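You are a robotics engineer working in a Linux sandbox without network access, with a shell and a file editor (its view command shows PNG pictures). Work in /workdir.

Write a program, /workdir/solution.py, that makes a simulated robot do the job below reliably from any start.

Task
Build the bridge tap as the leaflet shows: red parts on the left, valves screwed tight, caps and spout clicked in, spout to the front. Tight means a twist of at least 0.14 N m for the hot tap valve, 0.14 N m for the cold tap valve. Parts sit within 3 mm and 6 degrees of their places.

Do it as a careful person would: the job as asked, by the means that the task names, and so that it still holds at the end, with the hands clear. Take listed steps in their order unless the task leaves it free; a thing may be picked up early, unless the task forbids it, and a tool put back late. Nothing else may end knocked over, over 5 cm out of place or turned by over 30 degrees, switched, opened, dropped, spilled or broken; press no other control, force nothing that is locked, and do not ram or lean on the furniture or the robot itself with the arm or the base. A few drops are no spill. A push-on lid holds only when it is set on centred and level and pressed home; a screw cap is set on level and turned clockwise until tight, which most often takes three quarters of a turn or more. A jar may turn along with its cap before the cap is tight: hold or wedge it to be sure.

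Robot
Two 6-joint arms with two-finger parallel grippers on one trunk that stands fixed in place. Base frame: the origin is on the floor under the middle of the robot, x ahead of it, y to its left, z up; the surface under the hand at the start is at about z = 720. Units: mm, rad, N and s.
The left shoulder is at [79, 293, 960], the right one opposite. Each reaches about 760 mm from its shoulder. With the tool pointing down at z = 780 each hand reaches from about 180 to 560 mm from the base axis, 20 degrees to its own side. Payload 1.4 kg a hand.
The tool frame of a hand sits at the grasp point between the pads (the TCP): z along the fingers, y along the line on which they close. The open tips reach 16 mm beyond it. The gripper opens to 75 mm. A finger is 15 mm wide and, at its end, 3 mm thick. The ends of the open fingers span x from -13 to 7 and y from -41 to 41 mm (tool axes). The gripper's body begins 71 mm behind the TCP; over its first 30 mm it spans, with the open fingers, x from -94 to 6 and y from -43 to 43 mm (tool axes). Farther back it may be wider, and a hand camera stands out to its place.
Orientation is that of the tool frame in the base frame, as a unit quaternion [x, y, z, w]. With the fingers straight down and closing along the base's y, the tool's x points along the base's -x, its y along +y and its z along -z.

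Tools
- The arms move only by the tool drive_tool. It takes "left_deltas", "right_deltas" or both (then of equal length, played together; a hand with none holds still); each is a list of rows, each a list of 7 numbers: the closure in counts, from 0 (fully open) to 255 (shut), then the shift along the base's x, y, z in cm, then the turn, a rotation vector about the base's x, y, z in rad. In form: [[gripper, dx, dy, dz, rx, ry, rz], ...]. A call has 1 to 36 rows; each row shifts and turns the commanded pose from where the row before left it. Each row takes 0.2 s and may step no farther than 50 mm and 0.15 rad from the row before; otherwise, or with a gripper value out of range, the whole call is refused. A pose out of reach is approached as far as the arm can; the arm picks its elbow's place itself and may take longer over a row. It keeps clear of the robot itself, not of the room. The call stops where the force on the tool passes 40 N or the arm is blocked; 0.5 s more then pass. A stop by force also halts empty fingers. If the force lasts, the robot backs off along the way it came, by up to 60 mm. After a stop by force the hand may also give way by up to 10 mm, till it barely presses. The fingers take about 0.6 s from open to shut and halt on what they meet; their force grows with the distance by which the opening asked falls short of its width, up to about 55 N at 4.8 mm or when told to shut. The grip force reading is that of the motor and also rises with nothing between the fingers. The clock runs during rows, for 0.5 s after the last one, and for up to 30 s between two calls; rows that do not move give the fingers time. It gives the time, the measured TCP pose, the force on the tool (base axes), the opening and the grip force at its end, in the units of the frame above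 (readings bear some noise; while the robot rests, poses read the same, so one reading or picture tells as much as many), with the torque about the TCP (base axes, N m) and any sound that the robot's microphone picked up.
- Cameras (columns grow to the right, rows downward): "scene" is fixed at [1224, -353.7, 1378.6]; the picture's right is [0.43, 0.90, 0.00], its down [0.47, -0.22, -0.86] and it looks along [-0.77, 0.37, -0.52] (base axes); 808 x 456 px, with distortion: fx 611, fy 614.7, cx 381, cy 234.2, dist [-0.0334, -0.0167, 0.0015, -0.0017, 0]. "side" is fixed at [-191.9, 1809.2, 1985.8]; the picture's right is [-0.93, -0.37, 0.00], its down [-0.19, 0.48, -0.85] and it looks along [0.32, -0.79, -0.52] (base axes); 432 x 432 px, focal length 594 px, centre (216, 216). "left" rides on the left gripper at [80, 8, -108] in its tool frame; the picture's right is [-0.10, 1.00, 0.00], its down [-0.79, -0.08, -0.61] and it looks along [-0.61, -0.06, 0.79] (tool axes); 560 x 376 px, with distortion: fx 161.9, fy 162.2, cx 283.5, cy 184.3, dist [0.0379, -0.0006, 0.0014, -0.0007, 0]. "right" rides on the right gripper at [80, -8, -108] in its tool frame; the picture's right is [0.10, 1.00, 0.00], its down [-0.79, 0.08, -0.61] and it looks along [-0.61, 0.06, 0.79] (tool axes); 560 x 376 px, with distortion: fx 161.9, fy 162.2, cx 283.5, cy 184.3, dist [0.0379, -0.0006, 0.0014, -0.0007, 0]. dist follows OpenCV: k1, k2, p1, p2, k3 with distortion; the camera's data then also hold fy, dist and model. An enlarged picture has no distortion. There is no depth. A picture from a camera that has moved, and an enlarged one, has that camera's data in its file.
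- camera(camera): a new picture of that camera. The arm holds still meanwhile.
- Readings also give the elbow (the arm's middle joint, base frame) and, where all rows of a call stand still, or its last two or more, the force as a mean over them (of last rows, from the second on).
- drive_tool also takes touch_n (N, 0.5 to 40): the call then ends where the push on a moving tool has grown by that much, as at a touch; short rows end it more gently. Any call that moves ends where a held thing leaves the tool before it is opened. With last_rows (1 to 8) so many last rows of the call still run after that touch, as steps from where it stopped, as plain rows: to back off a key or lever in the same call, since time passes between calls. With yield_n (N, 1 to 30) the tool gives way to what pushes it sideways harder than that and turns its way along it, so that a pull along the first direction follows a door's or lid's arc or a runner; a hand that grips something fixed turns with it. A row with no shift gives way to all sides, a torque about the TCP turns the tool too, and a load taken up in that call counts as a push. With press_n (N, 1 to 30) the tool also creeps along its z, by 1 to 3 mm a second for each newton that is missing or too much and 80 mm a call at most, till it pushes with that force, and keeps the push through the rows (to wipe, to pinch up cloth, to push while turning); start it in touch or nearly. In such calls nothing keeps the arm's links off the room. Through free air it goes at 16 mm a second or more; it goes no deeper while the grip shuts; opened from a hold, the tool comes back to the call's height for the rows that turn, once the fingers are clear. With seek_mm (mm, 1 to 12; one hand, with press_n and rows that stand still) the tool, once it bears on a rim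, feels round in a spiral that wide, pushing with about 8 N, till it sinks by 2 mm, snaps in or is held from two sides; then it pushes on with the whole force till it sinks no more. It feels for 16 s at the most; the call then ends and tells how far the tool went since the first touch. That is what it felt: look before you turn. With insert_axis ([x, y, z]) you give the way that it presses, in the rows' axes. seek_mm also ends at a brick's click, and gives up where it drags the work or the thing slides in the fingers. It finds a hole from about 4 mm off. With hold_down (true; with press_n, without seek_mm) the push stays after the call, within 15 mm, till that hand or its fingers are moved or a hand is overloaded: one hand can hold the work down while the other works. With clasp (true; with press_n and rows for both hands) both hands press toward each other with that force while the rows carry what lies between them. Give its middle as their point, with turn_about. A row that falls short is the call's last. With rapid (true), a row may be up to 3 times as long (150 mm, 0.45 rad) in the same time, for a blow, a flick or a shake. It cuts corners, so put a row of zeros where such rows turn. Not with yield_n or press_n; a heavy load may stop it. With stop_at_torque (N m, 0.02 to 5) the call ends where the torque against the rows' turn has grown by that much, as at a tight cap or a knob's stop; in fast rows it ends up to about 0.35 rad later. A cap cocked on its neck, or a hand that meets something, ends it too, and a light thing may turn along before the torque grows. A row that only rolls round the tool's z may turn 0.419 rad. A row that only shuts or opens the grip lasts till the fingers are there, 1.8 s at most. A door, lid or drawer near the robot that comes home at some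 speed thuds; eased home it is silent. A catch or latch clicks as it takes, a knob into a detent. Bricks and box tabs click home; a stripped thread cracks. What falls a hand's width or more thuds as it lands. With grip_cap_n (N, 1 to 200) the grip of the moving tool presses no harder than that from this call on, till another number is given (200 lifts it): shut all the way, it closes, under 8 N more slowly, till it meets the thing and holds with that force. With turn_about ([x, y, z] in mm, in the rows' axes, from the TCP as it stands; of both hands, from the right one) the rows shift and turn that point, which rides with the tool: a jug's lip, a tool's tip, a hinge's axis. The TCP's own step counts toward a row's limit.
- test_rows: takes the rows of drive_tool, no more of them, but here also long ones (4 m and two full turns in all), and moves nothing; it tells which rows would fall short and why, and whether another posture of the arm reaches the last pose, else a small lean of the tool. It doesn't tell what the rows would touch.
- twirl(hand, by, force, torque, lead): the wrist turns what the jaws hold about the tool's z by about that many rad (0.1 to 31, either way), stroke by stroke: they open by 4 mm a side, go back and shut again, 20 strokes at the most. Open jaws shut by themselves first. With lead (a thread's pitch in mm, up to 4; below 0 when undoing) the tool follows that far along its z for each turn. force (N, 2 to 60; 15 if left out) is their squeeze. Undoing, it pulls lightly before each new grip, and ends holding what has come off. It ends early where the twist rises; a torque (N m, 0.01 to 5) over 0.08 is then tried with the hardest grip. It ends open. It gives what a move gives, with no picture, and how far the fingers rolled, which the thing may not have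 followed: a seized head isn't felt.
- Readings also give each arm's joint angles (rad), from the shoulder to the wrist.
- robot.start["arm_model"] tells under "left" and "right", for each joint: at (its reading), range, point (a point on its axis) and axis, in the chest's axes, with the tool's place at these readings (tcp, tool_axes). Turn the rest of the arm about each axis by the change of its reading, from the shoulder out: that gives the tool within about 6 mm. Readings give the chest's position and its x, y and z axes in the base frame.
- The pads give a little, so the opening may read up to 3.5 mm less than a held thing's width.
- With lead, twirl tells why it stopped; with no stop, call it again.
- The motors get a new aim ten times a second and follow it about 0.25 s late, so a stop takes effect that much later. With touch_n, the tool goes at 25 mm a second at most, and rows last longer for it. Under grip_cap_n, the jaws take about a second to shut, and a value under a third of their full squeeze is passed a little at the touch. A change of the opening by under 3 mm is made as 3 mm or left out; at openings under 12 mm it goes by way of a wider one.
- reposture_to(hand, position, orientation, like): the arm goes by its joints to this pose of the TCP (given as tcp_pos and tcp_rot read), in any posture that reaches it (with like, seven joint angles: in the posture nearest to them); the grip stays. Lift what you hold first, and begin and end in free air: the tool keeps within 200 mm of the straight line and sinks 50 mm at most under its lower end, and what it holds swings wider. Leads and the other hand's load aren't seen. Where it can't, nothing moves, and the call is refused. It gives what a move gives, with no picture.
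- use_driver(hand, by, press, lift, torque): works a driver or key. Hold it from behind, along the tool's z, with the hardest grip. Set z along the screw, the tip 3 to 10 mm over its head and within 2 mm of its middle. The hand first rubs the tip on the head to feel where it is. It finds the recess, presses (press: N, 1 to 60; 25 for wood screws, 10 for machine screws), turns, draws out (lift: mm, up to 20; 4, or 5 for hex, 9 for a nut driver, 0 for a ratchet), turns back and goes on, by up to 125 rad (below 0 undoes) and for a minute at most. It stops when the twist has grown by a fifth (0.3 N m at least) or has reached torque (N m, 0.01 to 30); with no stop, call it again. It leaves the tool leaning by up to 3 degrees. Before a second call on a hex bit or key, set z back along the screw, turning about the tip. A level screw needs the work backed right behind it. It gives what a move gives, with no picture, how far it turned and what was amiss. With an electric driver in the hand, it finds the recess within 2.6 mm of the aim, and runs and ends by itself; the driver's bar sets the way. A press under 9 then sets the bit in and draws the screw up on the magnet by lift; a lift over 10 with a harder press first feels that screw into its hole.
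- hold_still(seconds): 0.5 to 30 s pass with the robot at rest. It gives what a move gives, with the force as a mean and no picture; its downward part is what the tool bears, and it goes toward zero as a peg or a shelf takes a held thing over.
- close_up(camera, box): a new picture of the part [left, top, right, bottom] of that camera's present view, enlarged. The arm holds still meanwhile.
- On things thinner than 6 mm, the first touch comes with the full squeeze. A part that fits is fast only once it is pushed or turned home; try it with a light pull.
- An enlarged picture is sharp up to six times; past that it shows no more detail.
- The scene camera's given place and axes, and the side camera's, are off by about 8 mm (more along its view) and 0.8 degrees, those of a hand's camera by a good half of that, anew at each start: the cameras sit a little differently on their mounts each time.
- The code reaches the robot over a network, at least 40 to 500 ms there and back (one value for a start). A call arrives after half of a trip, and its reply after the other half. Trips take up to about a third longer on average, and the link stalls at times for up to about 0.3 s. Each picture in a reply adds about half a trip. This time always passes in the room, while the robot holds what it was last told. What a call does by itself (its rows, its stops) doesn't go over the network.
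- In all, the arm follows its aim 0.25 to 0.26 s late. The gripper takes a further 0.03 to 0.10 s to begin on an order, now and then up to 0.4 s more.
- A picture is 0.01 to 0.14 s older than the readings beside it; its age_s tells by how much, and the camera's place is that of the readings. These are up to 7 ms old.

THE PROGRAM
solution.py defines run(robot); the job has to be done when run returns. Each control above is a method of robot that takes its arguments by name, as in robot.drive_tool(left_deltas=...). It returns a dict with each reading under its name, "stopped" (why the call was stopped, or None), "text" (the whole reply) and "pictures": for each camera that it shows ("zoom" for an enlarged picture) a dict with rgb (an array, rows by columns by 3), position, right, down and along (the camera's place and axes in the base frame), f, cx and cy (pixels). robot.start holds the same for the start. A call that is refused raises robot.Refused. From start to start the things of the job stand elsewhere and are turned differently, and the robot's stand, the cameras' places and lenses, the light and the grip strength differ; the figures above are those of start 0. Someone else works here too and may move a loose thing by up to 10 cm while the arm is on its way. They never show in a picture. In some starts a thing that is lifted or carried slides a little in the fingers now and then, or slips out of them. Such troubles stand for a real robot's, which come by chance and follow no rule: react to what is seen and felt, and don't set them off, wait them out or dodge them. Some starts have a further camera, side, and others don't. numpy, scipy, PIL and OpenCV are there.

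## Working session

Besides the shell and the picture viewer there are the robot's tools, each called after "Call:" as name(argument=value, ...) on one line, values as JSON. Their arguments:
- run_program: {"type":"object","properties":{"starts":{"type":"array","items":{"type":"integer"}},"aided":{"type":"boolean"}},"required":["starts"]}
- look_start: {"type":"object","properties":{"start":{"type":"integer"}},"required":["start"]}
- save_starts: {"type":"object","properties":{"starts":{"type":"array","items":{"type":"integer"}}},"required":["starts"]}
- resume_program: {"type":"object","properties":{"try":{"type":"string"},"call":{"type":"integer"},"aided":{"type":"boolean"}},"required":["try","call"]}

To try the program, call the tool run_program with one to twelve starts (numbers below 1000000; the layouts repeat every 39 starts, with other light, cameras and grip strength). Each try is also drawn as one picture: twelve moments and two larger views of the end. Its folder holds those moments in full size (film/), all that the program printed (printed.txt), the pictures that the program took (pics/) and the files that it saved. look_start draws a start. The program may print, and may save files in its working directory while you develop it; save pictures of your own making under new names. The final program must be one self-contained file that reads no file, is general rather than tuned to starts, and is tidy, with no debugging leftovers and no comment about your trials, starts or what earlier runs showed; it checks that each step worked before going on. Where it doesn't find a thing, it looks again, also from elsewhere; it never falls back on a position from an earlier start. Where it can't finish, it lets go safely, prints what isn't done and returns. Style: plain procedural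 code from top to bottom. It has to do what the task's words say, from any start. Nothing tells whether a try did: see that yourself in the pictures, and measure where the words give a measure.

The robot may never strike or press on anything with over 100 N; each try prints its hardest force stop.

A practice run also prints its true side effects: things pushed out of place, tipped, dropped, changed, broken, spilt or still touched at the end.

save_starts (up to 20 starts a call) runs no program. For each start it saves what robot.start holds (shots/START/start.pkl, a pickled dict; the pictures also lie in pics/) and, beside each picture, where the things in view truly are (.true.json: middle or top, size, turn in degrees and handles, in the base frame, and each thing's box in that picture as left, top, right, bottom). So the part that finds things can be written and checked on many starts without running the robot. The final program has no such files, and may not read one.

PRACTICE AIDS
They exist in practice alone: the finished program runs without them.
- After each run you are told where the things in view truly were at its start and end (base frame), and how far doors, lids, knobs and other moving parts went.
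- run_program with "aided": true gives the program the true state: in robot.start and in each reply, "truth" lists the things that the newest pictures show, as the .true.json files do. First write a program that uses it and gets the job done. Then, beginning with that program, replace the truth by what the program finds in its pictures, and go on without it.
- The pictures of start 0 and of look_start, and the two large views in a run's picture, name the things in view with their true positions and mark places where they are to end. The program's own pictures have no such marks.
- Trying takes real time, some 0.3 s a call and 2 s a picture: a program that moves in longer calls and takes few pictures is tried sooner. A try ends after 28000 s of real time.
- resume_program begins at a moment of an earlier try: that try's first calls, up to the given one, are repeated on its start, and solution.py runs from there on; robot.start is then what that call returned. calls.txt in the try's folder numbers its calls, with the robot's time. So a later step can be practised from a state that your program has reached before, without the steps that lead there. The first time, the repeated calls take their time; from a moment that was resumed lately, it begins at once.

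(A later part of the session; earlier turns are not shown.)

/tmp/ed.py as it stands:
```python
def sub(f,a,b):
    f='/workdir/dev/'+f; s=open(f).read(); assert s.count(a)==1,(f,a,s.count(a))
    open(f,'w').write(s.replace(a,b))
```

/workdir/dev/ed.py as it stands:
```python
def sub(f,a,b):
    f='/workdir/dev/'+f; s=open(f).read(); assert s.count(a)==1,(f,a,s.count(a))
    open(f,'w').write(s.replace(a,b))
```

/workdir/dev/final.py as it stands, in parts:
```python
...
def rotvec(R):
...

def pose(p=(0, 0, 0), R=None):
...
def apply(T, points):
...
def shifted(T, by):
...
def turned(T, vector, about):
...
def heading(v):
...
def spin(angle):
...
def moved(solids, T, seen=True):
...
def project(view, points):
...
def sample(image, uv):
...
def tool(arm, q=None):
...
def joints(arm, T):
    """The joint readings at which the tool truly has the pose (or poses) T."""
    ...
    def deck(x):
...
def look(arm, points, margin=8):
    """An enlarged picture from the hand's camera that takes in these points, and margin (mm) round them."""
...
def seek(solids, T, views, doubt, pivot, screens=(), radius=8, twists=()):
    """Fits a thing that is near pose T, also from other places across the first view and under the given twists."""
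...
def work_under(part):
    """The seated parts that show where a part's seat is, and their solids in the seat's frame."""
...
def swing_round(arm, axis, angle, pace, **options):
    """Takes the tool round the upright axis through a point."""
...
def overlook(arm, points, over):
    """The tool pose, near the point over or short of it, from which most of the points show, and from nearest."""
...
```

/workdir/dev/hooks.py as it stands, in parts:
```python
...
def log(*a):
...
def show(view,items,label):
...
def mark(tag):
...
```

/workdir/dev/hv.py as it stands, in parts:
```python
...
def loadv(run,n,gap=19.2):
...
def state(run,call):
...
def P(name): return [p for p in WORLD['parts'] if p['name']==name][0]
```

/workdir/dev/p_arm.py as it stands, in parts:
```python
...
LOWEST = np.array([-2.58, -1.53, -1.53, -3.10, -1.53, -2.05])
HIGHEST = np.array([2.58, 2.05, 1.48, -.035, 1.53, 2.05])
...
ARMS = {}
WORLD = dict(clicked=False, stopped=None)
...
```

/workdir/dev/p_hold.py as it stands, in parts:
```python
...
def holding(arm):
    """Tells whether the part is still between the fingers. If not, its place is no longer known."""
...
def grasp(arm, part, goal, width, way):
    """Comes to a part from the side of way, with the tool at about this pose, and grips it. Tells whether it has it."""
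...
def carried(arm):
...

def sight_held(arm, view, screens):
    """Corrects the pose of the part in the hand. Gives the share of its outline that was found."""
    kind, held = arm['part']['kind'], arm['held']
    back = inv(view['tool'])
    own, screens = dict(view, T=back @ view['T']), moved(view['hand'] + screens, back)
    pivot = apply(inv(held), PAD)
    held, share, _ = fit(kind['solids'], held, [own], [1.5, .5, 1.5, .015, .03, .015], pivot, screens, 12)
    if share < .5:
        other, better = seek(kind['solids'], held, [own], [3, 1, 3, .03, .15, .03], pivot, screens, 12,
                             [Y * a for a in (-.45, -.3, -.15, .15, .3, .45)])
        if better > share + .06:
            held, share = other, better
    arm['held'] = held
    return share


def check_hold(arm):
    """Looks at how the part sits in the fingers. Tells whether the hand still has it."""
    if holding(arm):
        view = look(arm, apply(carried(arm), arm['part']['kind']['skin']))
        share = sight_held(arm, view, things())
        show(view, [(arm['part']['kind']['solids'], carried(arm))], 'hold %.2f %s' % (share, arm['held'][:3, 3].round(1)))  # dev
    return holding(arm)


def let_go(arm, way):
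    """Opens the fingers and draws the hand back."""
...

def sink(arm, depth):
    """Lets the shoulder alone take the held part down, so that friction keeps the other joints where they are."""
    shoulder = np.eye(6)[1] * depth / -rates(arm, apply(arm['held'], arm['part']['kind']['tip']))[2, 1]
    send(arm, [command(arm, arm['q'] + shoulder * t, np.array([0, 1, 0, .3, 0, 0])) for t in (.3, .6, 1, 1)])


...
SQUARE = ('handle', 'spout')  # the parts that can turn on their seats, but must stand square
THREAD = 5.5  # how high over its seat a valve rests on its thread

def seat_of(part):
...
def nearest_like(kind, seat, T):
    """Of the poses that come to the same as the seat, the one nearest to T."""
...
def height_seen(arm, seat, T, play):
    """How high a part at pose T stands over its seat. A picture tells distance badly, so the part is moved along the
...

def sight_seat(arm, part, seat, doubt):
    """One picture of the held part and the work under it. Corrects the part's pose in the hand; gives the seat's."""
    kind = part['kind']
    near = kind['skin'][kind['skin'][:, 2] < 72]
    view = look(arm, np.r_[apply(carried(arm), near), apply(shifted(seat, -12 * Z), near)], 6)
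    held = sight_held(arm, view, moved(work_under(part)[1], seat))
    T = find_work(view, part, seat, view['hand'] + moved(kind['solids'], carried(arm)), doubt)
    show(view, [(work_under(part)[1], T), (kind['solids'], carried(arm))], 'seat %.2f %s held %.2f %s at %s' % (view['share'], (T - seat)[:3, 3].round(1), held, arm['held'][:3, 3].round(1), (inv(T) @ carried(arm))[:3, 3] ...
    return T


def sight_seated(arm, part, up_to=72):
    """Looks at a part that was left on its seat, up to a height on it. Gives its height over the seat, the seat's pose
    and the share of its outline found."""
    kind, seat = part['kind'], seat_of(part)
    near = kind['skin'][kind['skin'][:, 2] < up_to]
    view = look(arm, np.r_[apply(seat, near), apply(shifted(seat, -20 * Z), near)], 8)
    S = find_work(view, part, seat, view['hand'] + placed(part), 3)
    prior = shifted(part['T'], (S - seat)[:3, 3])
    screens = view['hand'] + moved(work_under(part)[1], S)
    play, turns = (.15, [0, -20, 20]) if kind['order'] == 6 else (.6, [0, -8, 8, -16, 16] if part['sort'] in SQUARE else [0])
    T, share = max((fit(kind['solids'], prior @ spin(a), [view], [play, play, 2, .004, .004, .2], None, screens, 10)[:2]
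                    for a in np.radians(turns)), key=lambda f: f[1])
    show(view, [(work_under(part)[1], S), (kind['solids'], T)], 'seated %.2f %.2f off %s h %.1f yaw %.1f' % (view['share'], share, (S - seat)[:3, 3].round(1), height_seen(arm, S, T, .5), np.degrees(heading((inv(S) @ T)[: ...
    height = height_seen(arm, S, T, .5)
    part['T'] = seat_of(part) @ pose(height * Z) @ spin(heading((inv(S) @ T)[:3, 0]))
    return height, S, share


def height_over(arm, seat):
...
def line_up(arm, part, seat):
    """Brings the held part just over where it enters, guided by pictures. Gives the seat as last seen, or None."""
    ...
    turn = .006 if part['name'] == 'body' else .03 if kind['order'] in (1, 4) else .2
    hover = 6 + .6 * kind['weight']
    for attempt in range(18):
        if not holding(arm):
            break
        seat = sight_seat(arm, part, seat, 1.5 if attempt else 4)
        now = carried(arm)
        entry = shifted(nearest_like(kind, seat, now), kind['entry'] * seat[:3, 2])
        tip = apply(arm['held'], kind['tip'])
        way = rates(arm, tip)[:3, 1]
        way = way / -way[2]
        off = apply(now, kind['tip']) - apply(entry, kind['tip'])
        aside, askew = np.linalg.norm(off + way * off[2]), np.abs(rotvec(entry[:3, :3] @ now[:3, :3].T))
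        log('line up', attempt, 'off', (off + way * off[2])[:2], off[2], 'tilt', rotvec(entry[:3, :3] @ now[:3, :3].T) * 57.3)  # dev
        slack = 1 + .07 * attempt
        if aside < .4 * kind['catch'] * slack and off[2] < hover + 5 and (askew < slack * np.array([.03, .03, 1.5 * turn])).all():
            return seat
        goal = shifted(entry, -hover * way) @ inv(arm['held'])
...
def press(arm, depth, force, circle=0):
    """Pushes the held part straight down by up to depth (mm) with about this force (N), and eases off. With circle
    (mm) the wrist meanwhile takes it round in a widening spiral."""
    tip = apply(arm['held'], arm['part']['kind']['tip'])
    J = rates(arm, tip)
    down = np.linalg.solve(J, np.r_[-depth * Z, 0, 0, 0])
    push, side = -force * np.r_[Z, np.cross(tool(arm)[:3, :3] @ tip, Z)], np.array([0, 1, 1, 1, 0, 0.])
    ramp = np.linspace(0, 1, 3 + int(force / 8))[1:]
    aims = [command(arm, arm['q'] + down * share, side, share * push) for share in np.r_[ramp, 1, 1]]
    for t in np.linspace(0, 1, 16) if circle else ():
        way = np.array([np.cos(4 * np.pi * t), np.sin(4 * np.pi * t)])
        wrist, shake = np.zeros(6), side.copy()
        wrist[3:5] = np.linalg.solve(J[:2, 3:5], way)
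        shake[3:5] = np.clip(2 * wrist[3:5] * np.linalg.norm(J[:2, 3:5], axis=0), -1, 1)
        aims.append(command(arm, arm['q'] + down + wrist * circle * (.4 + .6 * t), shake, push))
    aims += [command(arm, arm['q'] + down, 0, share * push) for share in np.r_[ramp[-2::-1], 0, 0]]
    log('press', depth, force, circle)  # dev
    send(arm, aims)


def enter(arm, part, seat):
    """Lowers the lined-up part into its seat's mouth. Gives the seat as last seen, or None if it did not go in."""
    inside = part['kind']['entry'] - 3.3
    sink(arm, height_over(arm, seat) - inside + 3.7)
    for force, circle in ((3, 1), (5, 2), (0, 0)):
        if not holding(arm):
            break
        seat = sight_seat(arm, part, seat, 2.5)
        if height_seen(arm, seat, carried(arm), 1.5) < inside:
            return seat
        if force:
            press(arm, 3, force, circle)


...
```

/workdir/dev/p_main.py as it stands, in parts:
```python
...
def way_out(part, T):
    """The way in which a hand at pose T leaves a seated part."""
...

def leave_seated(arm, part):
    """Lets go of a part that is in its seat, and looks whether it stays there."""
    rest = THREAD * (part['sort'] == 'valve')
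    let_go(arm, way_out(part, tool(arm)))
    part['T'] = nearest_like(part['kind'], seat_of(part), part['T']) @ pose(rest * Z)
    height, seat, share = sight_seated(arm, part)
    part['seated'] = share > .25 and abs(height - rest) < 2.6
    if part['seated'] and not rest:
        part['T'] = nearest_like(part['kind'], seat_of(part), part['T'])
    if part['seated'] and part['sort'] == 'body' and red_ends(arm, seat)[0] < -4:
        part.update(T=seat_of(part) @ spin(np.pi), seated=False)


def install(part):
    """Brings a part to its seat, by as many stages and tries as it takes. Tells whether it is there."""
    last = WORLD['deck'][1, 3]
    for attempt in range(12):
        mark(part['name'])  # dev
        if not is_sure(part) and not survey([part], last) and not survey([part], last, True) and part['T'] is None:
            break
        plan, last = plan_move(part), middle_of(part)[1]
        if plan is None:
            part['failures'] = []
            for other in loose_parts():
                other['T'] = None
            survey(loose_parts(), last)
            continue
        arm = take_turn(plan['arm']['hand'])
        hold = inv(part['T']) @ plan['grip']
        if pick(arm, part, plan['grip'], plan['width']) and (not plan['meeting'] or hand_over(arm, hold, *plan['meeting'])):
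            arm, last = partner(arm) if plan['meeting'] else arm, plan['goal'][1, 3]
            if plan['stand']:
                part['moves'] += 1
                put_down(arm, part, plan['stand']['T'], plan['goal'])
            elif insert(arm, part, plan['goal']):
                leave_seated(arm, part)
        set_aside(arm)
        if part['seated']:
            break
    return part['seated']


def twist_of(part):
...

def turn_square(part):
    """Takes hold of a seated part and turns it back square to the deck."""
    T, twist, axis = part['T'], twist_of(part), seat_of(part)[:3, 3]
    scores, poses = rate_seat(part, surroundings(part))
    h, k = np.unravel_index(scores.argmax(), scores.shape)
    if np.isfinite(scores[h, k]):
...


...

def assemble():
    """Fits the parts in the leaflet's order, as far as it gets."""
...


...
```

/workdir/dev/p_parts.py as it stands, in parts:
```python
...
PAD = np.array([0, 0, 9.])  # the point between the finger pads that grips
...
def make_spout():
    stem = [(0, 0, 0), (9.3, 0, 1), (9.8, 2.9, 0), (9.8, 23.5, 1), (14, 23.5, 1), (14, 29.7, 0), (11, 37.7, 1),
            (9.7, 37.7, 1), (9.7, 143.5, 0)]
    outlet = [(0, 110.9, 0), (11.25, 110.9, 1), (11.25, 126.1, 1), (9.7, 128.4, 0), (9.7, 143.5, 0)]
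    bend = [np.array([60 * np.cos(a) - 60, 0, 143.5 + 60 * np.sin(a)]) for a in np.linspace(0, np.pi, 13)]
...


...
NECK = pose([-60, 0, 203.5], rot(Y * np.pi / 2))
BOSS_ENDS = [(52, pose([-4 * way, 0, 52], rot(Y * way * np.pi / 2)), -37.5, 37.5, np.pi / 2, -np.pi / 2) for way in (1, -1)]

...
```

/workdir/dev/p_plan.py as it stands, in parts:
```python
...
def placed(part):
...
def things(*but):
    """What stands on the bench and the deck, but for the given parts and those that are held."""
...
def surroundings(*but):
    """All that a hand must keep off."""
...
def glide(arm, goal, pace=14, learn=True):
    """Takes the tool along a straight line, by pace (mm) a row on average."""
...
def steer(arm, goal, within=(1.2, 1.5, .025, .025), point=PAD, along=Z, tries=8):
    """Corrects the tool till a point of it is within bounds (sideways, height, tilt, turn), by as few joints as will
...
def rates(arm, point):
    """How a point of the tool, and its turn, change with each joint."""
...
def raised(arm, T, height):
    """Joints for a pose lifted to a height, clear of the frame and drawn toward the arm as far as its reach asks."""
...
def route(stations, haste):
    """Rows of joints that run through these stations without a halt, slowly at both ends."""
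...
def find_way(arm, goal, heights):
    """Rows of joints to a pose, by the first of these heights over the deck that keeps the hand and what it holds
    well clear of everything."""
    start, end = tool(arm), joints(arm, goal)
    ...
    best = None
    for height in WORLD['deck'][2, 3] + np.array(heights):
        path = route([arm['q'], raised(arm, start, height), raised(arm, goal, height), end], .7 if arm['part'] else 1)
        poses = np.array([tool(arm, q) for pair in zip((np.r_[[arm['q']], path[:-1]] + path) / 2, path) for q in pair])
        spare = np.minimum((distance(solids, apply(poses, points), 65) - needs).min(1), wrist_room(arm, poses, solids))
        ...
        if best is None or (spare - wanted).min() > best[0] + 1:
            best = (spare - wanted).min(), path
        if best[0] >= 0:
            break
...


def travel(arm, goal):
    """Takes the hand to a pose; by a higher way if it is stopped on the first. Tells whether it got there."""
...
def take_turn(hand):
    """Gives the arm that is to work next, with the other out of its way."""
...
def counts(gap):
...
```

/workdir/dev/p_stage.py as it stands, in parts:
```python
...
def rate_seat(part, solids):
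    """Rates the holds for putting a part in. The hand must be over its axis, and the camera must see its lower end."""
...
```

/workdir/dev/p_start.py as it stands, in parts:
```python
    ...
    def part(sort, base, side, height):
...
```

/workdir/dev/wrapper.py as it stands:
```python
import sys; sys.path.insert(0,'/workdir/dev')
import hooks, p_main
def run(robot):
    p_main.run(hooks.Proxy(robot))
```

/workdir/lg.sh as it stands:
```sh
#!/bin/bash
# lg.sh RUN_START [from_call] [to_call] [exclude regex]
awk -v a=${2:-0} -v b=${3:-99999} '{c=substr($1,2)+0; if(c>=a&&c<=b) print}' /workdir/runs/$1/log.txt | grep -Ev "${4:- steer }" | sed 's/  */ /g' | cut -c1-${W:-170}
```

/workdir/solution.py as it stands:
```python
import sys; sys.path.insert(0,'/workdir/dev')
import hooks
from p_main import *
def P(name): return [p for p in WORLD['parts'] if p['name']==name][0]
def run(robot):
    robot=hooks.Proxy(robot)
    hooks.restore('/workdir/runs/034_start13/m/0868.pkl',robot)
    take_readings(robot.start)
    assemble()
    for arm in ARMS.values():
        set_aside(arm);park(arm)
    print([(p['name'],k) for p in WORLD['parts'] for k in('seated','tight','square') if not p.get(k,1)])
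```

```bash
cd /workdir; W=200 ./lg.sh 035_start13 0 9999 " steer |paint|overlook|line up" | tail -28;  W=200 ./lg.sh 034_start13 915 9999 "paint" | head -30
```

```text
[880 1675] #289 seat 0.43 [ 0.6 -2.5 3. ] held 0.45 [76.6 0. 7.7] at [-3.8 4.1 36.8]
[884 1681] #290 seat 0.45 [0.5 0.3 0.1] held 0.45 [76.7 0.1 7.5] at [ 2.1 1.3 33.3]
[888 1686] #291 seat 0.44 [ 0.7 1.7 -0.1] held 0.46 [76.6 0. 7.8] at [ 0.7 -2. 31.6]
[892 1690] #292 seat 0.45 [ 0.1 -0.5 0. ] held 0.47 [76.6 0. 7.9] at [ 0.4 -1.3 29.9]
[894 1692] #293 seat 0.44 [-0.2 -0.2 -0. ] held 0.44 [76.6 0. 7.9] at [ 0.9 -0.5 29.5]
[894 1692] MARK lined spout cpu 7
[896 1694] #294 seat 0.43 [-1.2 0.8 -1.2] held 0.46 [76.3 -0.1 8.9] at [ 0. -1. 17.7]
[899 1699] #295 seat 0.43 [ 0.4 1.1 -0.5] held 0.46 [76.7 -0.2 8.4] at [ 0.1 -0.4 3. ]
[899 1699] press 3.96 10 0.00
[901 1702] #296 seat 0.43 [0.3 0.1 1.4] held 0.55 [83. -0.2 28.2] at [ 14.5 -14.4 -4.2]
[901 1702] press 1.00 16 0.00
[903 1707] #297 seat 0.42 [-0.5 -0.7 0.5] held 0.59 [83.2 0. 28. ] at [ 14.3 -13.9 -4.4]
[903 1707] press 1.00 22 0.00
[904 1712] REPLY ['heard: snap'] []
[905 1712] #298 seat 0.43 [-0.6 0.5 0.2] held 0.55 [81.9 0.5 28. ] at [ 14.6 -13.7 -4.5]
[906 1713] TRUTH cold index cap [608. -30. 897. 1.] y109 swan neck spout [547. 60. 949. 2.] y-90
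[907 1714] TRUTH cold index cap [610. -30. 897. 0.] y109 swan neck spout [551. 60. 950. 0.] y-90
[909 1716] #299 seated 0.36 0.52 off [0.7 0.8 2.3] h 0.3 yaw 8.0
[909 1716] MARK end cpu 10
[909 1716] travel left [605.11 176.45 995.85] rows 19 spare -7.43
[911 1723] #300 seated 0.54 0.48 off [ 2.1 -1.2 1.9] h -0.2 yaw -0.8
[911 1723] travel left [270. 470. 979.85] rows 17 spare 4.00
[912 1728] travel right [604.37 -63.54 995.85] rows 20 spare 4.00
[914 1733] #301 seated 0.46 0.48 off [ 3.6 -1.5 1.7] h -0.4 yaw 90.2
[914 1733] travel right [ 270. -470. 979.85] rows 19 spare 4.00
[915 1739] travel left [ 544.74 186.46 1015.35] rows 17 spare 4.00
[917 1743] #302 seated 0.41 0.51 off [ 3.4 -0.4 0.5] h -1.2 yaw 0.6
[917 1743] travel left [270. 470. 979.85] rows 17 spare 4.00
[915 1721] #299 seat 0.42 [-0.3 -0.2 -0. ] held 0.55 [83.4 0.3 28.2] at [ 15.1 -14.4 -3.9]
[915 1721] press 1.00 22 0.00
[916 1726] REPLY ['heard: snap'] []
[917 1726] #300 seat 0.44 [-1. -1.5 0.1] held 0.58 [83.3 0.7 28.6] at [ 15.5 -14.5 -5.3]
[921 1731] #301 seated 0.37 0.57 off [-0. 0.2 2.1] h 0.1 yaw -8.1
[921 1731] MARK end cpu 164
[921 1731] overlook left [605.11 226.45 995.85] [605.11 176.45 995.85] 0.85 183.75
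[921 1731] travel left [605.11 176.45 995.85] rows 19 spare -8.90
[923 1738] #302 seated 0.32 0.27 off [-1.6 -2.4 -0.2] h 0.6 yaw -8.3
[923 1738] travel left [601.85 150.86 938.99] rows 13 spare 1.46
[925 1742] #303 hot handle 0.31 [-6.4 -3.85 -1.39]
[925 1742] overlook right [ 604.37 -113.54 995.85] [604.37 -63.54 995.85] 0.85 183.29
[925 1742] travel left [270. 470. 979.85] rows 17 spare 4.00
[926 1747] travel right [604.37 -63.54 995.85] rows 20 spare 4.00
[928 1752] #304 seated 0.27 0.32 off [-6. -0. 2.2] h -0.3 yaw 91.4
[928 1752] overlook left [604.74 136.46 965.35] [ 544.74 186.46 1015.35] 0.68 180.04
[928 1752] travel right [ 270. -470. 979.85] rows 19 spare 4.00
[929 1758] travel left [ 544.74 186.46 1015.35] rows 17 spare 4.00
[931 1763] #305 seated 0.24 0.14 off [-1.6 -1. -0.1] h -7.1 yaw 7.3
[931 1763] overlook left [605.11 226.45 995.85] [605.11 176.45 995.85] 0.85 183.75
[931 1763] travel left [605.11 176.45 995.85] rows 5 spare 4.00
[933 1766] #306 seated 0.37 0.36 off [-7.7 -1.5 3. ] h 0.3 yaw -0.8
[933 1766] overlook right [604.74 -23.54 965.35] [484.74 26.46 965.35] 0.85 180.93
[933 1766] travel left [270. 470. 979.85] rows 17 spare 4.00
[934 1772] travel right [484.74 26.46 965.35] rows 40 spare 1.00
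[937 1781] #307 seated 0.23 0.41 off [-0.7 -0.9 1.9] h -1.9 yaw -2.6
[937 1781] travel right [ 270. -470. 979.85] rows 32 spare 1.89
```

```bash
cd /workdir; for f in runs/034_*/log.txt runs/031_*/log.txt; do awk -v f=$f '/MARK/{m=$0} /travel/{if($NF<-1.0) print substr(f,6,12), $0, "|", substr(m,index(m,"MARK")+5,14)}' $f; done | sed 's/  */ /g' | cut -c1-130 | head -60
```

```text
034_start13/ [921 1731] travel left [605.11 176.45 995.85] rows 19 spare -8.90 | end cpu 164
034_start18/ [970 1959] travel left [668.49 -17.85 959.57] rows 31 spare -1.29 | spout cpu 166
034_start2/l [755 1517] travel left [556.13 238.81 999.01] rows 14 spare -6.54 | end cpu 143
034_start31/ [195 513] travel right [316.51 131.96 797.25] rows 45 spare -10.88 | body cpu 90
034_start6/l [656 1352] travel left [651. 206.91 805.18] rows 12 spare -7.39 | spout cpu 123
034_start6/l [664 1370] travel left [352.86 187.53 786.47] rows 44 spare -1.58 | spout cpu 123
031_start15/ [691 1382] travel left [552.87 -54.62 956.55] rows 35 spare -1.38 | spout cpu 107
031_start15/ [731 1442] travel left [560.84 57.32 999.55] rows 24 spare -4.46 | end cpu 116
031_start20/ [441 1094] travel left [270. 470. 988.71] rows 26 spare -1.41 | cold shroud cp
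031_start20/ [865 1908] travel left [ 546.64 207.11 1004.71] rows 15 spare -7.85 | end cpu 142
031_start26/ [881 1794] travel left [362.22 164.81 790.88] rows 47 spare -3.64 | spout cpu 126
031_start3/l [641 1339] travel left [ 546.73 138.19 1004.75] rows 15 spare -5.38 | end cpu 103
031_start36/ [796 1639] travel left [ 552.74 140.39 1005.47] rows 13 spare -1.60 | end cpu 130
```

```bash
cd /workdir/dev; cat > /tmp/a.py <<'E'
from hv import *
state('034_start6',707);kind=KINDS['spout']
import matplotlib
for run,n in (('034_start13',295),('034_start13',290),('034_start2',265),('034_start10',230),('034_start31',243)):
    w,Ts,l=loadv(run,n);print(run,l)
    if len(Ts)<2: continue
    T=Ts[1];eye=apply(inv(T),w['T'][:3,3]);b=heading(eye)
    z=np.arange(-3,27,.1);a=b+np.linspace(-.7,.7,15)
    pts=np.stack([9.8*np.cos(a)[None]+0*z[:,None],9.8*np.sin(a)[None]+0*z[:,None],z[:,None]+0*a[None]],-1)
    g=sample(w['rgb'],project(w,apply(T,pts))[0]).mean((1,2))
    d=np.abs(np.gradient(g));k=np.flatnonzero((d[1:-1]>d[:-2])&(d[1:-1]>=d[2:])&(d[1:-1]>.3*d.max()))+1
    print(z[k].round(1),np.gradient(g)[k].round(1))
E
sed -i '/import matplotlib/d' /tmp/a.py; /workdir/py /tmp/a.py; grep -h "seat .*held" /workdir/runs/034_start{2,10,31,18}/log.txt | grep -E "held ..... \[ ?[5-9][0-9]" | sed 's/  */ /g' | cut -c1-110 | awk 'NR%3==0' | head -30
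```

```text
034_start13 seat 0.43 [ 0.   0.2 -0. ] held 0.48 [77.   0.3  6.8] at [ 0.9 -0.8 31.8]
[-1.8 -0.8  6.2  6.9 13.3 13.9 25.1] [-18.1  11.  -12.   12.   -9.9  11.3   9. ]
034_start13 seat 0.45 [0.2 0.8 0.4] held 0.48 [77.1  0.4  6.5] at [ 0.4 -1.1 28.8]
[-1.8 -0.7  6.3  7.  13.3 14.  25.1] [-17.    9.3 -11.9  11.1  -9.9  11.4   8.1]
034_start2 seat 0.36 [-0.4 -0.4 -1. ] held 0.41 [77.8 -0.2 14. ] at [-1.4  1.  14.1]
[-0.1  9.4 13.5 14.3 23.7 24.2] [ 12.8 -19.2 -16.2  15.5 -13.   20.9]
034_start10 spout 0.62 [ 0.45 -2.14 -1.85]
034_start31 seat 0.45 [-0.1  0.4 -0.1] held 0.46 [76.7 -0.2 15.6] at [ 1.  -0.4 30.8]
[ 0.1  6.5  7.3 13.4 14.1 23.6 24.1] [ 13.2 -17.6  17.5 -15.3  14.6 -11.1  21. ]
```

```bash
cd /workdir/dev; cp -r . /tmp/dev_ctx7_start; python3 - <<'E'
from ed import sub
sub('p_parts.py',"""    stem = [(0, 0, 0), (9.3, 0, 1), (9.8, 2.9, 0), (9.8, 23.5, 1), (14, 23.5, 1), (14, 29.7, 0), (11, 37.7, 1),
            (9.7, 37.7, 1), (9.7, 143.5, 0)]
""","""    seals = [(9.8, z, 1) for z in (6.45, 7.2, 13.45, 14.2)]
    stem = [(0, 0, 0), (9.3, 0, 1), (9.8, 2.9, 0), *seals, (9.8, 23.5, 1), (14, 23.5, 1), (14, 29.7, 0), (11, 37.7, 1),
            (9.7, 37.7, 1), (9.7, 143.5, 0)]
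""")
sub('p_parts.py',"BOSS_ENDS = [(52, pose([-4 * way, 0, 52]","BOSS_ENDS = [(56.5, pose([-4 * way, 0, 51]")
E
cat > /tmp/a.py <<'E'
from hv import *
import re
for run in ['034_start6','034_start13','034_start2','034_start10','034_start31','034_start18','031_start15','031_start20','031_start3','031_start26']:
    L=open('/workdir/runs/%s/log.txt'%run).read()
    i=L.rfind('gripped spout');j=L.find('MARK lined spout',i)
    if i<0 or j<0: continue
    ns=[int(x) for x in re.findall(r'#(\d+) seat ',L[i:j])];call=int(L[L.rfind('[',0,j)+1:].split()[0])
    state(run,call);part=P('spout');kind=part['kind']
    for n in (ns[0],ns[-1]):
        w,Ts,l=loadv(run,n);back=inv(w['tool']);own=dict(w,T=back@w['T']);H0=back@Ts[1]
        screens=moved(w['hand']+moved(work_under(part)[1],Ts[0]),back)
        out=[]
        for a in np.arange(-.4,.45,.1):
            H=turned(H0,Y*a,PAD)
            T,s,_=fit(kind['solids'],H,[own],[1.5,.5,1.5,.015,.03,.015],apply(inv(H),PAD),screens,12)
            out.append('%.0f:%.2f'%(T[2,3],s))
        print(run,n,'was %.0f'%H0[2,3],re.search(r'held (\S+)',l)[1],*out)
E
/workdir/py /tmp/a.py
```

```text
034_start6 232 was 51 0.43 73:0.17 70:0.20 59:0.29 54:0.30 53:0.30 34:0.37 30:0.43 30:0.40 30:0.40
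034_start6 237 was 52 0.40 73:0.14 71:0.21 59:0.26 56:0.27 54:0.29 34:0.41 32:0.40 31:0.37 26:0.29
034_start13 289 was 7 0.43 29:0.25 24:0.27 8:0.41 6:0.45 6:0.43 6:0.43 -11:0.23 -13:0.19 -22:0.14
034_start13 295 was 7 0.48 33:0.20 14:0.31 9:0.42 9:0.44 7:0.47 7:0.46 -7:0.18 -11:0.20 -23:0.14
034_start2 262 was 15 0.47 43:0.19 33:0.23 17:0.40 15:0.48 15:0.49 14:0.49 13:0.45 -10:0.19 -16:0.16
034_start2 264 was 14 0.45 42:0.21 33:0.22 17:0.38 15:0.48 14:0.48 14:0.48 14:0.47 -5:0.19 -18:0.15
034_start10 232 was 37 0.50 58:0.27 58:0.26 45:0.47 37:0.53 37:0.53 36:0.54 36:0.54 24:0.27 17:0.21
034_start10 237 was 39 0.50 59:0.28 58:0.28 45:0.43 39:0.47 36:0.55 36:0.56 36:0.58 33:0.45 18:0.25
034_start31 240 was 16 0.45 41:0.28 30:0.27 18:0.44 16:0.50 16:0.50 16:0.49 15:0.49 -5:0.21 -14:0.20
034_start31 243 was 16 0.46 39:0.23 30:0.30 18:0.45 16:0.50 16:0.50 16:0.50 15:0.49 -7:0.21 -14:0.21
034_start18 297 was 7 0.52 40:0.19 29:0.20 11:0.39 8:0.44 7:0.49 7:0.49 -5:0.21 -11:0.18 -21:0.16
034_start18 299 was 7 0.50 36:0.16 30:0.20 10:0.39 9:0.40 7:0.47 7:0.47 -5:0.19 -10:0.16 -21:0.15
031_start15 235 was 6 0.48 30:0.27 16:0.32 8:0.47 8:0.48 6:0.50 6:0.50 -9:0.25 -11:0.25 -21:0.15
031_start15 241 was 7 0.44 39:0.23 24:0.24 14:0.33 7:0.47 7:0.49 6:0.48 -8:0.19 -13:0.23 -19:0.13
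031_start20 284 was 18 0.34 41:0.17 31:0.24 19:0.43 18:0.43 18:0.44 18:0.43 17:0.42 -7:0.18 -9:0.20
031_start20 286 was 18 0.37 40:0.19 31:0.25 19:0.46 18:0.46 18:0.45 18:0.45 17:0.44 -8:0.19 -12:0.18
031_start3 204 was 16 0.51 46:0.22 19:0.45 18:0.47 17:0.55 16:0.55 16:0.54 15:0.52 -8:0.19 -10:0.23
031_start3 205 was 16 0.49 42:0.23 19:0.43 18:0.47 17:0.52 16:0.53 16:0.55 15:0.51 -8:0.22 -11:0.22
031_start26 282 was 26 0.45 56:0.26 43:0.26 26:0.45 25:0.49 25:0.49 25:0.48 24:0.43 15:0.29 -5:0.23
031_start26 288 was 27 0.49 55:0.24 49:0.17 39:0.35 25:0.53 25:0.53 25:0.53 18:0.37 11:0.28 -4:0.17
```

```bash
cd /workdir/dev; python3 - <<'E'
from ed import sub
# --- held fit
sub('p_hold.py','''def sight_held(arm, view, screens):
    """Corrects the pose of the part in the hand. Gives the share of its outline that was found."""
''','''def sight_held(arm, view, screens, free=True):
    """Corrects the pose of the part in the hand; if it hangs free, it may have slid far. Gives the share of its outline
    that was found."""
''')
sub('p_hold.py','''    held, share, _ = fit(kind['solids'], held, [own], [1.5, .5, 1.5, .015, .03, .015], pivot, screens, 12)
    if share < .5:
''','''    starts = [turned(held, Y * a, PAD) for a in ((0, -.06, .06) if free and kind['order'] == 1 else (0,))]
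    held, share, _ = max((fit(kind['solids'], T, [own], [1.5, .5, 1.5, .015, .03, .015], pivot, screens, 12, held)
                          for T in starts), key=lambda f: f[1])
    if free and share < .5:
''')
sub('p_hold.py','''        if better > share + .06:
            held, share = other, better
    arm['held'] = held''','''        if better > share + .06 + np.linalg.norm((other - held)[:3, 3]) / 500:
            held, share = other, better
    arm['held'] = held''')
sub('p_hold.py','''def sight_seat(arm, part, seat, doubt):''','''def sight_seat(arm, part, seat, doubt, free=True):''')
sub('p_hold.py','''    held = sight_held(arm, view, moved(work_under(part)[1], seat))
''','''    held = sight_held(arm, view, moved(work_under(part)[1], seat), free)  # dev
    sight_held(arm, view, moved(work_under(part)[1], seat), free)  # final
''')
# --- press with any tip
sub('p_hold.py','''def sink(arm, depth):
    """Lets the shoulder alone take the held part down, so that friction keeps the other joints where they are."""
    shoulder = np.eye(6)[1] * depth / -rates(arm, apply(arm['held'], arm['part']['kind']['tip']))[2, 1]
''','''def foot(arm):
    """The point, in the tool's frame, that bears on the work: the held part's lower end, or else the finger tips'."""
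    if arm['part']:
        return apply(arm['held'], arm['part']['kind']['tip'])
    return np.array([-6 * np.sign(tool(arm)[2, 0]), 0, 16])


def sink(arm, depth):
    """Lets the shoulder alone take the hand down, so that friction keeps the other joints where they are."""
    shoulder = np.eye(6)[1] * depth / -rates(arm, foot(arm))[2, 1]
''')
sub('p_hold.py','''        tip = apply(arm['held'], kind['tip'])
        way = rates''','''        tip = foot(arm)
        way = rates''')
sub('p_hold.py','''    """Pushes the held part straight down by up to depth (mm) with about this force (N), and eases off. With circle
    (mm) the wrist meanwhile takes it round in a widening spiral."""
    tip = apply(arm['held'], arm['part']['kind']['tip'])
''','''    """Pushes straight down by up to depth (mm) with about this force (N), and eases off. With circle (mm) the wrist
    meanwhile goes round in a widening spiral."""
    tip = foot(arm)
''')
s=open('p_hold.py').read()
s=s[:s.index('def enter(')]+'''def off_axis(arm, seat):
    return np.linalg.norm((inv(seat) @ carried(arm))[:2, 3])


def enter(arm, part, seat):
    """Lowers the lined-up part into its seat's mouth. Gives the seat as last seen, or None if it did not go in."""
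    inside = part['kind']['entry'] - 3.3
    sink(arm, height_over(arm, seat) - inside + 3.7)
    for force, circle in ((3, 1), (5, 2), (0, 0)):
        if not holding(arm):
            break
        seat = sight_seat(arm, part, seat, 2.5)
        if off_axis(arm, seat) > 9:
            break
        if height_seen(arm, seat, carried(arm), 1.5) < inside:
            return seat
        if force:
            press(arm, 3, force, circle)


def push_home(arm, part, seat):
    """Takes the entered part down its seat, with no more force than it needs. Gives the height at which it can be let
    go, or None."""
    sort = part['sort']
    rest = THREAD if sort == 'valve' else 0
    if height_over(arm, seat) > rest + 7:
        glide(arm, shifted(nearest_like(part['kind'], seat, carried(arm)), (rest + 2) * Z) @ inv(arm['held']), 3.5, False)
    sink(arm, min(height_over(arm, seat) - rest, 6) + 4)
    forces = (10, 16, 22) if sort == 'bush' else (10, 16, 22, 28, 34, 40, 46, 46) if sort in CLICKING else (3, 5, 8, 12, 18)
    for attempt, force in enumerate(forces + (0,)):
        if not holding(arm):
            break
        seat = sight_seat(arm, part, seat, 3, False)
        height = height_seen(arm, seat, carried(arm), .6) - rest
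        if height < -6 and not WORLD['clicked']:
            break
        if sort in CLICKING and (WORLD['clicked'] and height < 2.5 or not force and height < .8):
            return rest
        if sort not in CLICKING and height < (2 if sort == 'valve' or attempt > 2 else 1):
            return rest
        if sort == 'bush' and not force and height < 22:
            return height
        if force:
            press(arm, np.clip(height, 0, 8) + 1, force, 1.2 * (height > 3.5 and force < 20))


def insert(arm, part, goal):
    """Carries the held part over its seat and puts it in. goal is about where the tool ends. Gives the height at which
    it can be let go, or None if it is not in."""
    kind = part['kind']
    if not travel(arm, shifted(goal, (kind['clear'] + 18) * Z)):
        part['failures'].append(goal)
        return None
    WORLD['clicked'] = False
    for attempt in range(4):
        seat = line_up(arm, part, seat_of(part))
        mark('lined ' + part['name'])  # dev
        if seat is None:
            break
        seat = enter(arm, part, seat)
        height = None if seat is None else push_home(arm, part, seat)
        if height is not None:
            return height
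        if holding(arm):
            glide(arm, shifted(tool(arm), (kind['entry'] + 10 - height_over(arm, seat_of(part))) * Z), 5, learn=False)
    if holding(arm):
        glide(arm, shifted(tool(arm), (kind['clear'] + 18 - height_over(arm, seat_of(part))) * Z), 6, learn=False)
        part['failures'].append(goal)


def tamp(arm, part, seat, force):
    """Presses the bush, which stands in its seat, farther in with the finger tips on its rim."""
    T, tip, height = tool(arm), foot(arm), (part['T'] - seat_of(part))[2, 3]
    goal = shifted(T, seat[:3, 3] + (height + part['kind']['skin'][:, 2].max() + 6) * Z - apply(T, tip))
    arm['grip'] = counts(21)
    glide(arm, shifted(goal, 3 * Z), 6)
    steer(arm, goal, (1.3, 2, .04, .2), tip, tries=5)
    sink(arm, 9)
    press(arm, min(height, 12) + 1, force)
    glide(arm, shifted(tool(arm), 25 * Z), 6, learn=False)
'''
s=s.replace('''THREAD = 5.5 ''','''CLICKING = ('cap', 'spout')
THREAD = 5.5 ''')
open('p_hold.py','w').write(s)
sub('p_hold.py','''def sight_seated(arm, part, up_to=72):
    """Looks at a part that was left on its seat, up to a height on it. Gives its height over the seat, the seat's pose
    and the share of its outline found."""
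''','''def sight_seated(arm, part, up_to=72, drops=(0,)):
    """Looks at a part that was left on its seat, up to a height on it; it may have sunk by any of the drops. Gives its
    height over the seat, the seat's pose and the share of its outline found."""
''')
sub('p_hold.py','''    view = look(arm, np.r_[apply(seat, near), apply(shifted(seat, -20 * Z), near)], 8)
''','''    view = look(arm, np.r_[apply(part['T'], near), apply(shifted(seat, -20 * Z), near)], 8)
''')
sub('p_hold.py','''    T, share = max((fit(kind['solids'], prior @ spin(a), [view], [play, play, 2, .004, .004, .2], None, screens, 10)[:2]
                    for a in np.radians(turns)), key=lambda f: f[1])
''','''    starts = [prior @ pose(-drop * Z) @ spin(a) for a in np.radians(turns) for drop in drops]
    T, share, _ = max((fit(kind['solids'], T, [view], [play, play, 2, .004, .004, .2], None, screens, 10) for T in starts),
                      key=lambda f: f[1])
''')
# --- ways
sub('p_plan.py','''    """Rows of joints to a pose, by the first of these heights over the deck that keeps the hand and what it holds
    well clear of everything."""''','''    """Rows of joints to a pose, by the first of these heights over the deck that keeps the hand and what it holds
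    well clear of everything. If none does, the hand first backs away, or comes in from farther back."""''')
sub('p_plan.py','''    for height in WORLD['deck'][2, 3] + np.array(heights):
        path = route([arm['q'], raised(arm, start, height), raised(arm, goal, height), end], .7 if arm['part'] else 1)
''','''    for come, leave, height in itertools.product((0, 60), (0, 50, 100), WORLD['deck'][2, 3] + np.array(heights)):
        A, B = start @ pose(-leave * Z), goal @ pose(-come * Z)
        stations = np.array([arm['q'], joints(arm, A), raised(arm, A, height), raised(arm, B, height), joints(arm, B), end])
        if come + leave and not ((stations > LOWEST) & (stations < HIGHEST)).all():
            continue
        path = route(stations, .7 if arm['part'] else 1)
''')
sub('p_plan.py','''            best = (spare - wanted).min(), path
        if best[0] >= 0:''','''            best = (spare - wanted).min(), path
        if best[0] >= -(come + leave > 0):''')
# --- main
sub('p_main.py','''def leave_seated(arm, part):
    """Lets go of a part that is in its seat, and looks whether it stays there."""
    rest = THREAD * (part['sort'] == 'valve')
    let_go(arm, way_out(part, tool(arm)))
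    part['T'] = nearest_like(part['kind'], seat_of(part), part['T']) @ pose(rest * Z)
    height, seat, share = sight_seated(arm, part)
''','''def leave_seated(arm, part, height):
    """Lets go of a part that is in its seat at about this height, and looks whether it is home."""
    rest = THREAD * (part['sort'] == 'valve')
    let_go(arm, way_out(part, tool(arm)))
    part['T'] = nearest_like(part['kind'], seat_of(part), part['T']) @ pose(height * Z)
    height, seat, share = sight_seated(arm, part)
    for force in (24, 30, 36, 42, 48, 48) if part['sort'] == 'bush' else ():
        if share > .25 and height > (1.2 if force < 40 else 2):
            tamp(arm, part, seat, force)
            height, seat, share = sight_seated(arm, part, drops=np.arange(0, height + 2, 2.5))
''')
sub('p_main.py','''            elif insert(arm, part, plan['goal']):
                leave_seated(arm, part)
''','''            else:
                height = insert(arm, part, plan['goal'])
                if height is not None:
                    leave_seated(arm, part, height)
''')
s=open('p_main.py').read()
a=s.index('def turn_square(');b=s.index('def assemble(')
s=s[:a]+'''def lean_tap(body, tilt):
    """Notes that the body, with all that it bears, leans back by this angle on the rims of its feet."""
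    seat = seat_of(body)
    change = turned(seat, tilt * seat[:3, 1], apply(seat, 16 * np.sign(tilt) * X)) @ inv(body['T'])
    for part in WORLD['parts']:
        if part is body or part['base']:
            part['T'] = change @ part['T']


def sight_lean(arm, body):
    """Looks whether the tap stands upright: the spout's weight can keep it leaning on its studs."""
    lean_tap(body, 0)
    borne = [part for part in WORLD['parts'] if part is body or part['base']]
    solids = moved([s for part in borne for s in placed(part)], inv(body['T']))
    view = look(arm, np.concatenate([apply(part['T'], part['kind']['skin'][::9]) for part in borne]))
    T, share = max((seek(solids, body['T'] @ pose(R=rot(Y * tilt)), [view], [3, 3, 3, .004, .03, .004], np.zeros(3), view['hand'])
                    for tilt in (0, -.045, -.09, .07)), key=lambda f: f[1])
    tilt = rotvec((inv(body['T']) @ T)[:3, :3])[1]
    show(view, [(solids, T)], 'lean %.2f %.1f %s' % (share, np.degrees(tilt), (T - body['T'])[:3, 3].round(1)))  # dev
    lean_tap(body, tilt * (abs(tilt) > .04))
    return abs(tilt) <= .04


def set_square(part):
    """Takes hold of a seated part, turns it back square to the deck, and stands the tap upright by it."""
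    T, twist, body = part['T'], twist_of(part), part['base']
    scores, poses = rate_seat(part, surroundings(part))
    h, k = np.unravel_index(scores.argmax(), scores.shape)
    if np.isfinite(scores[h, k]):
        arm, goal = take_turn(list(ARMS)[h]), turned(poses[h, k], T[:3, 2] * twist, T[:3, 3])
        if grasp(arm, part, goal, part['kind']['widths'][k], way_out(part, goal)):
            arm['load'] = None
            glide(arm, seat_of(body) @ inv(body['T']) @ tool(arm), 2, learn=False)
            swing_round(arm, apply(carried(arm), np.zeros(3)), -twist, .02, stop_at_torque=.3)
            let_go(arm, way_out(part, tool(arm)))
            part['T'] = T @ spin(-twist)
            lean_tap(body, 0)
            return
    part['T'] = T


def square_up(parts):
    """Looks at the finished tap from a distance, and sets right what is not square to the deck."""
    spout = parts[-1]
    for attempt in range(6):
        for part in [part for part in parts[::-1] if not part['square']]:
            side = part['side'] or (-1) ** attempt
            hand, seat = 'left' if side > 0 else 'right', seat_of(part)
            goal = overlook(ARMS[hand], apply(seat, part['kind']['skin'][::5]), seat[:3, 3] + [0, 80 * side, 130])
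            if goal is None:
                continue
            arm = take_turn(hand)
            arm['grip'] = 0
            if not travel(arm, goal):
                continue
            if not sight_lean(arm, part['base']):
                spout['square'] = False
                set_square(spout)
            elif sight_seated(arm, part, 300)[2] > .25:
                part['square'] = abs(twist_of(part)) < .055 + .008 * attempt
                if not part['square'] and attempt < 5:
                    set_square(part)


'''+s[b:]
open('p_main.py','w').write(s)
s=open('p_hold.py').read()
s=s.replace('''    held = sight_held(arm, view, moved(work_under(part)[1], seat), free)  # dev
    sight_held(arm, view, moved(work_under(part)[1], seat), free)  # final
''','''    sight_held(arm, view, moved(work_under(part)[1], seat), free)
''').replace("% (view['share'], (T - seat)[:3, 3].round(1), held, arm","% (view['share'], (T - seat)[:3, 3].round(1), arm['share'], arm")
s=s.replace('''    arm['held'] = held
    return share
''','''    arm['held'] = held
    arm['share'] = share  # dev
''').replace('''if it hangs free, it may have slid far. Gives the share of its outline
    that was found."""''','''if it hangs free, it may have slid far."""''')
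s=s.replace("        share = sight_held(arm, view, things())\n","        sight_held(arm, view, things())\n").replace("'hold %.2f %s' % (share, ","'hold %.2f %s' % (arm['share'], ")
open('p_hold.py','w').write(s)
E
grep -n "sight_held" p_*.py; python3 -c "import p_main"; cat fake.py | head -40
```

```text
p_hold.py:107:def sight_held(arm, view, screens, free=True):
p_hold.py:129:        sight_held(arm, view, things())
p_hold.py:226:    sight_held(arm, view, moved(work_under(part)[1], seat), free)
"""kinematic stand-in for the robot, to catch crashes"""
import sys,os,pickle,numpy as np,runpy
sys.path.insert(0,'/workdir');sys.path.insert(0,'/workdir/dev')
import lay
from p_arm import *
class Fake:
    class Refused(Exception): pass
    def __init__(s,n):
        os.chdir('/workdir');s.start=pickle.load(open('shots/%d/start.pkl'%n,'rb'));s.start['truth']=lay.truth(n);s.t=0;s.gap=dict(left=75,right=75)
        s.T={h:pose(s.start[h+'_tcp_pos'],Rotation.from_quat(s.start[h+'_tcp_rot']).as_matrix()) for h in s.gap}
        s.q={h:inverse(s.arm(h),s.T[h]) for h in s.gap}
        os.makedirs('/tmp/fake',exist_ok=True);os.chdir('/tmp/fake')
    def arm(s,h): return dict(hub=np.array([60,300 if h=='left' else -300,960.]))
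    synced=False
    def drive_tool(s,**o):
        if not s.synced:
            s.synced=True
            for h,a in ARMS.items(): s.q[h]=a['q'];s.T[h]=a.get('aim0',s.T[h])
        for h in s.gap:
            for r in o.get(h+'_deltas',[]):
                s.T[h]=pose(s.T[h][:3,3]+np.array(r[1:4])*10,rot(r[4:])@s.T[h][:3,:3]);s.t+=.2
                c=inverse(s.arm(h),s.T[h]);a=dict(ARMS[h],slack=np.zeros((2,6)));s.q[h]=np.clip(s.q[h],2*c-command(a,c,1),2*c-command(a,c,-1))
                s.gap[h]=75*(1-r[0]/255) if r[0]<255 else (s.gap[h]-17 if s.was[h]<255 else s.gap[h]);s.was[h]=r[0]
        s.t+=.8;r=dict(text='time',stopped=None,time_s=s.t)
        for h in s.gap:
            q=s.q[h]*SIGNS[h]+ZERO;r[h+'_joint angles']=np.insert(q,2,0);r[h+'_tcp_pos']=forward(s.arm(h),s.q[h])[0][:3,3];r[h+'_finger_gap']=s.gap[h];r[h+'_contact_force']=[0,0,0];r[h+'_torque']=[0,0,0]
        return r
    was=dict(left=0,right=0)
    def reposture_to(s,**o): raise s.Refused()
    def close_up(s,camera,box):
        p=dict(s.start['pictures'][camera]);k=560/(box[2]-box[0]);p.update(f=p['f']*k,cx=(p['cx']-box[0])*k,cy=(p['cy']-box[1])*k,rgb=p['rgb']*0+100);s.t+=.3
        return dict(text='',stopped=None,time_s=s.t,pictures=dict(zoom=p))
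if __name__=='__main__':
    import p_fit,p_see,p_hold
    ff=lambda solids,T,views,*a,**k:(p_fit.fit(solids,T,views,*a,**k)[0],.7,np.zeros(6))
    p_see.fit=p_hold.fit=ff
    p_see.slide=lambda *a,**k:[]
    runpy.run_path('/workdir/solution.py')['run'](Fake(int(sys.argv[1])))
```

```bash
cd /workdir; ./res.sh 034_start37 756; timeout 500 ./py dev/fake.py 37 2>&1 | tail -5; grep -Ev " steer |paint" /tmp/fake/log.txt | sed 's/  */ /g' | cut -c1-120 | tail -32
```

```text
[('hot handle', 'square'), ('cold handle', 'square'), ('spout', 'seated'), ('spout', 'square')]
[858 231] overlook right [np.float64(615.4051720228888), np.float64(-337.7731428670686), np.float64(967.2526002159123)] 
[858 231] travel right [ 525.41 -287.77 967.25] rows 5 spare 4.00
[860 233] #296 scan [ 615. -228.]
[860 233] overlook right [np.float64(245.4051720228888), np.float64(-117.77314286706863), np.float64(967.2526002159123)]
[860 233] travel right [ 245.41 -167.77 967.25] rows 11 spare 4.00
[862 237] #297 scan [ 245. -228.]
[862 237] overlook right [np.float64(435.4051720228888), np.float64(-117.77314286706863), np.float64(967.2526002159123)]
[862 237] travel right [ 375.41 -167.77 967.25] rows 7 spare 4.00
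[864 240] #298 scan [ 435. -228.]
[864 240] overlook right [np.float64(615.4051720228888), np.float64(-117.77314286706863), np.float64(967.2526002159123)]
[864 240] travel right [ 525.41 -167.77 967.25] rows 11 spare 4.00
[866 244] #299 scan [ 615. -228.]
[866 244] overlook right [np.float64(245.4051720228888), np.float64(-607.7731428670686), np.float64(967.2526002159123)] 
[866 244] travel right [ 245.41 -557.77 967.25] rows 20 spare 4.00
[868 250] #300 scan [ 245. -498.]
[868 250] overlook right [np.float64(435.4051720228888), np.float64(-607.7731428670686), np.float64(967.2526002159123)] 
[868 250] travel right [ 405.41 -557.77 967.25] rows 10 spare 4.00
[870 254] #301 scan [ 435. -498.]
[870 254] overlook right [np.float64(615.4051720228888), np.float64(-607.7731428670686), np.float64(967.2526002159123)] 
[870 254] travel right [ 495.41 -557.77 967.25] rows 6 spare 4.00
[872 257] #302 scan [ 615. -498.]
[872 257] overlook right [np.float64(245.4051720228888), np.float64(-387.7731428670686), np.float64(967.2526002159123)] 
[872 257] travel right [ 275.41 -387.77 967.25] rows 13 spare 4.00
[874 261] #303 scan [ 245. -498.]
[874 261] overlook right [np.float64(435.4051720228888), np.float64(-387.7731428670686), np.float64(967.2526002159123)] 
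[874 261] travel right [ 405.41 -437.77 967.25] rows 9 spare 4.00
[876 264] #304 scan [ 435. -498.]
[876 264] overlook right [np.float64(615.4051720228888), np.float64(-387.7731428670686), np.float64(967.2526002159123)] 
[876 264] travel right [ 525.41 -437.77 967.25] rows 5 spare 4.00
[878 267] #305 scan [ 615. -498.]
[878 267] SURVEY spout?
[878 267] travel right [ 270. -470. 987.25] rows 12 spare 4.00
```

```bash
cd /workdir; ./res.sh 034_start13 921 "WORLD['parts'][-1]['T']=seat_of(WORLD['parts'][-1])@spin(.2);arm=ARMS['left'];b=P('bush');b['T']=b['T']@pose(8*Z);p=WORLD['parts'];assemble();lean_tap(P('body'),-.085);set_square(p[-1]);travel(arm,tool_pose([590,60,940],0,.6));tamp(arm,b,seat_of(b),30);sight_seated(arm,b,drops=np.arange(0,10,2.5));hooks.log('END',tool(arm)[:3,3])"; timeout 500 ./py dev/fake.py 13 2>&1 | tail -5; grep -Ev " steer |paint" /tmp/fake/log.txt | sed 's/  */ /g' | cut -c1-120 | tail -32; cp dev/wrapper.py solution.py
```

```text
[]
[921 0] travel left [ 544.74 186.46 1015.35] rows 9 spare 4.00
[923 6] #302 lean 0.70 0.0 [0. 0. 0.]
[924 6] #303 seated 0.70 0.70 off [0. 0. 0.] h 0.0 yaw 11.5
[924 6] travel left [270. 470. 979.85] rows 17 spare 4.00
[925 11] travel right [587.11 4.59 932.44] rows 20 spare 4.00
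[927 18] #304 spout 0.70 [0. 0. 0.]
[929 21] #305 spout 0.70 [0. 0. 0.]
[931 24] gripped spout 19.47 19.40
[936 35] overlook right [ 604.37 -113.54 995.85] [604.37 -63.54 995.85] 0.85 183.29
[936 35] travel right [604.37 -63.54 995.85] rows 17 spare 4.00
[938 40] #306 lean 0.70 0.0 [0. 0. 0.]
[939 40] #307 seated 0.70 0.70 off [0. 0. 0.] h 0.0 yaw 90.0
[939 40] overlook left [605.11 226.45 995.85] [605.11 176.45 995.85] 0.85 183.75
[939 40] travel right [ 270. -470. 979.85] rows 19 spare 4.00
[940 46] travel left [605.11 176.45 995.85] rows 17 spare 4.00
[942 51] #308 lean 0.70 0.0 [0. 0. 0.]
[943 51] #309 seated 0.70 0.70 off [0. 0. 0.] h 0.0 yaw 0.0
[943 51] overlook right [604.74 -23.54 965.35] [ 544.74 -73.54 1015.35] 1.02 179.38
[943 51] travel left [270. 470. 979.85] rows 17 spare 4.00
[944 56] travel right [ 544.74 -73.54 1015.35] rows 20 spare 4.00
[946 62] #310 lean 0.70 0.0 [0. 0. 0.]
[947 62] #311 seated 0.70 0.70 off [0. 0. 0.] h 0.0 yaw -0.0
[947 62] travel right [564.48 8.73 931.14] rows 12 spare 4.00
[949 66] #312 spout 0.70 [0. 0. 0.]
[951 68] #313 spout 0.70 [0. 0. 0.]
[953 72] gripped spout 19.47 19.40
[958 83] travel left [590. 60. 940.] rows 35 spare -4.24
[962 97] press 9.00 30 0
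[965 104] #314 seated 0.70 0.70 off [0. 0. 0.] h 8.0 yaw -15.0
[965 104] END [588.9 59.81 868.06]
[965 104] travel left [270. 470. 979.85] rows 25 spare -0.95
[966 111] travel right [ 270. -470. 979.85] rows 19 spare 4.00
```

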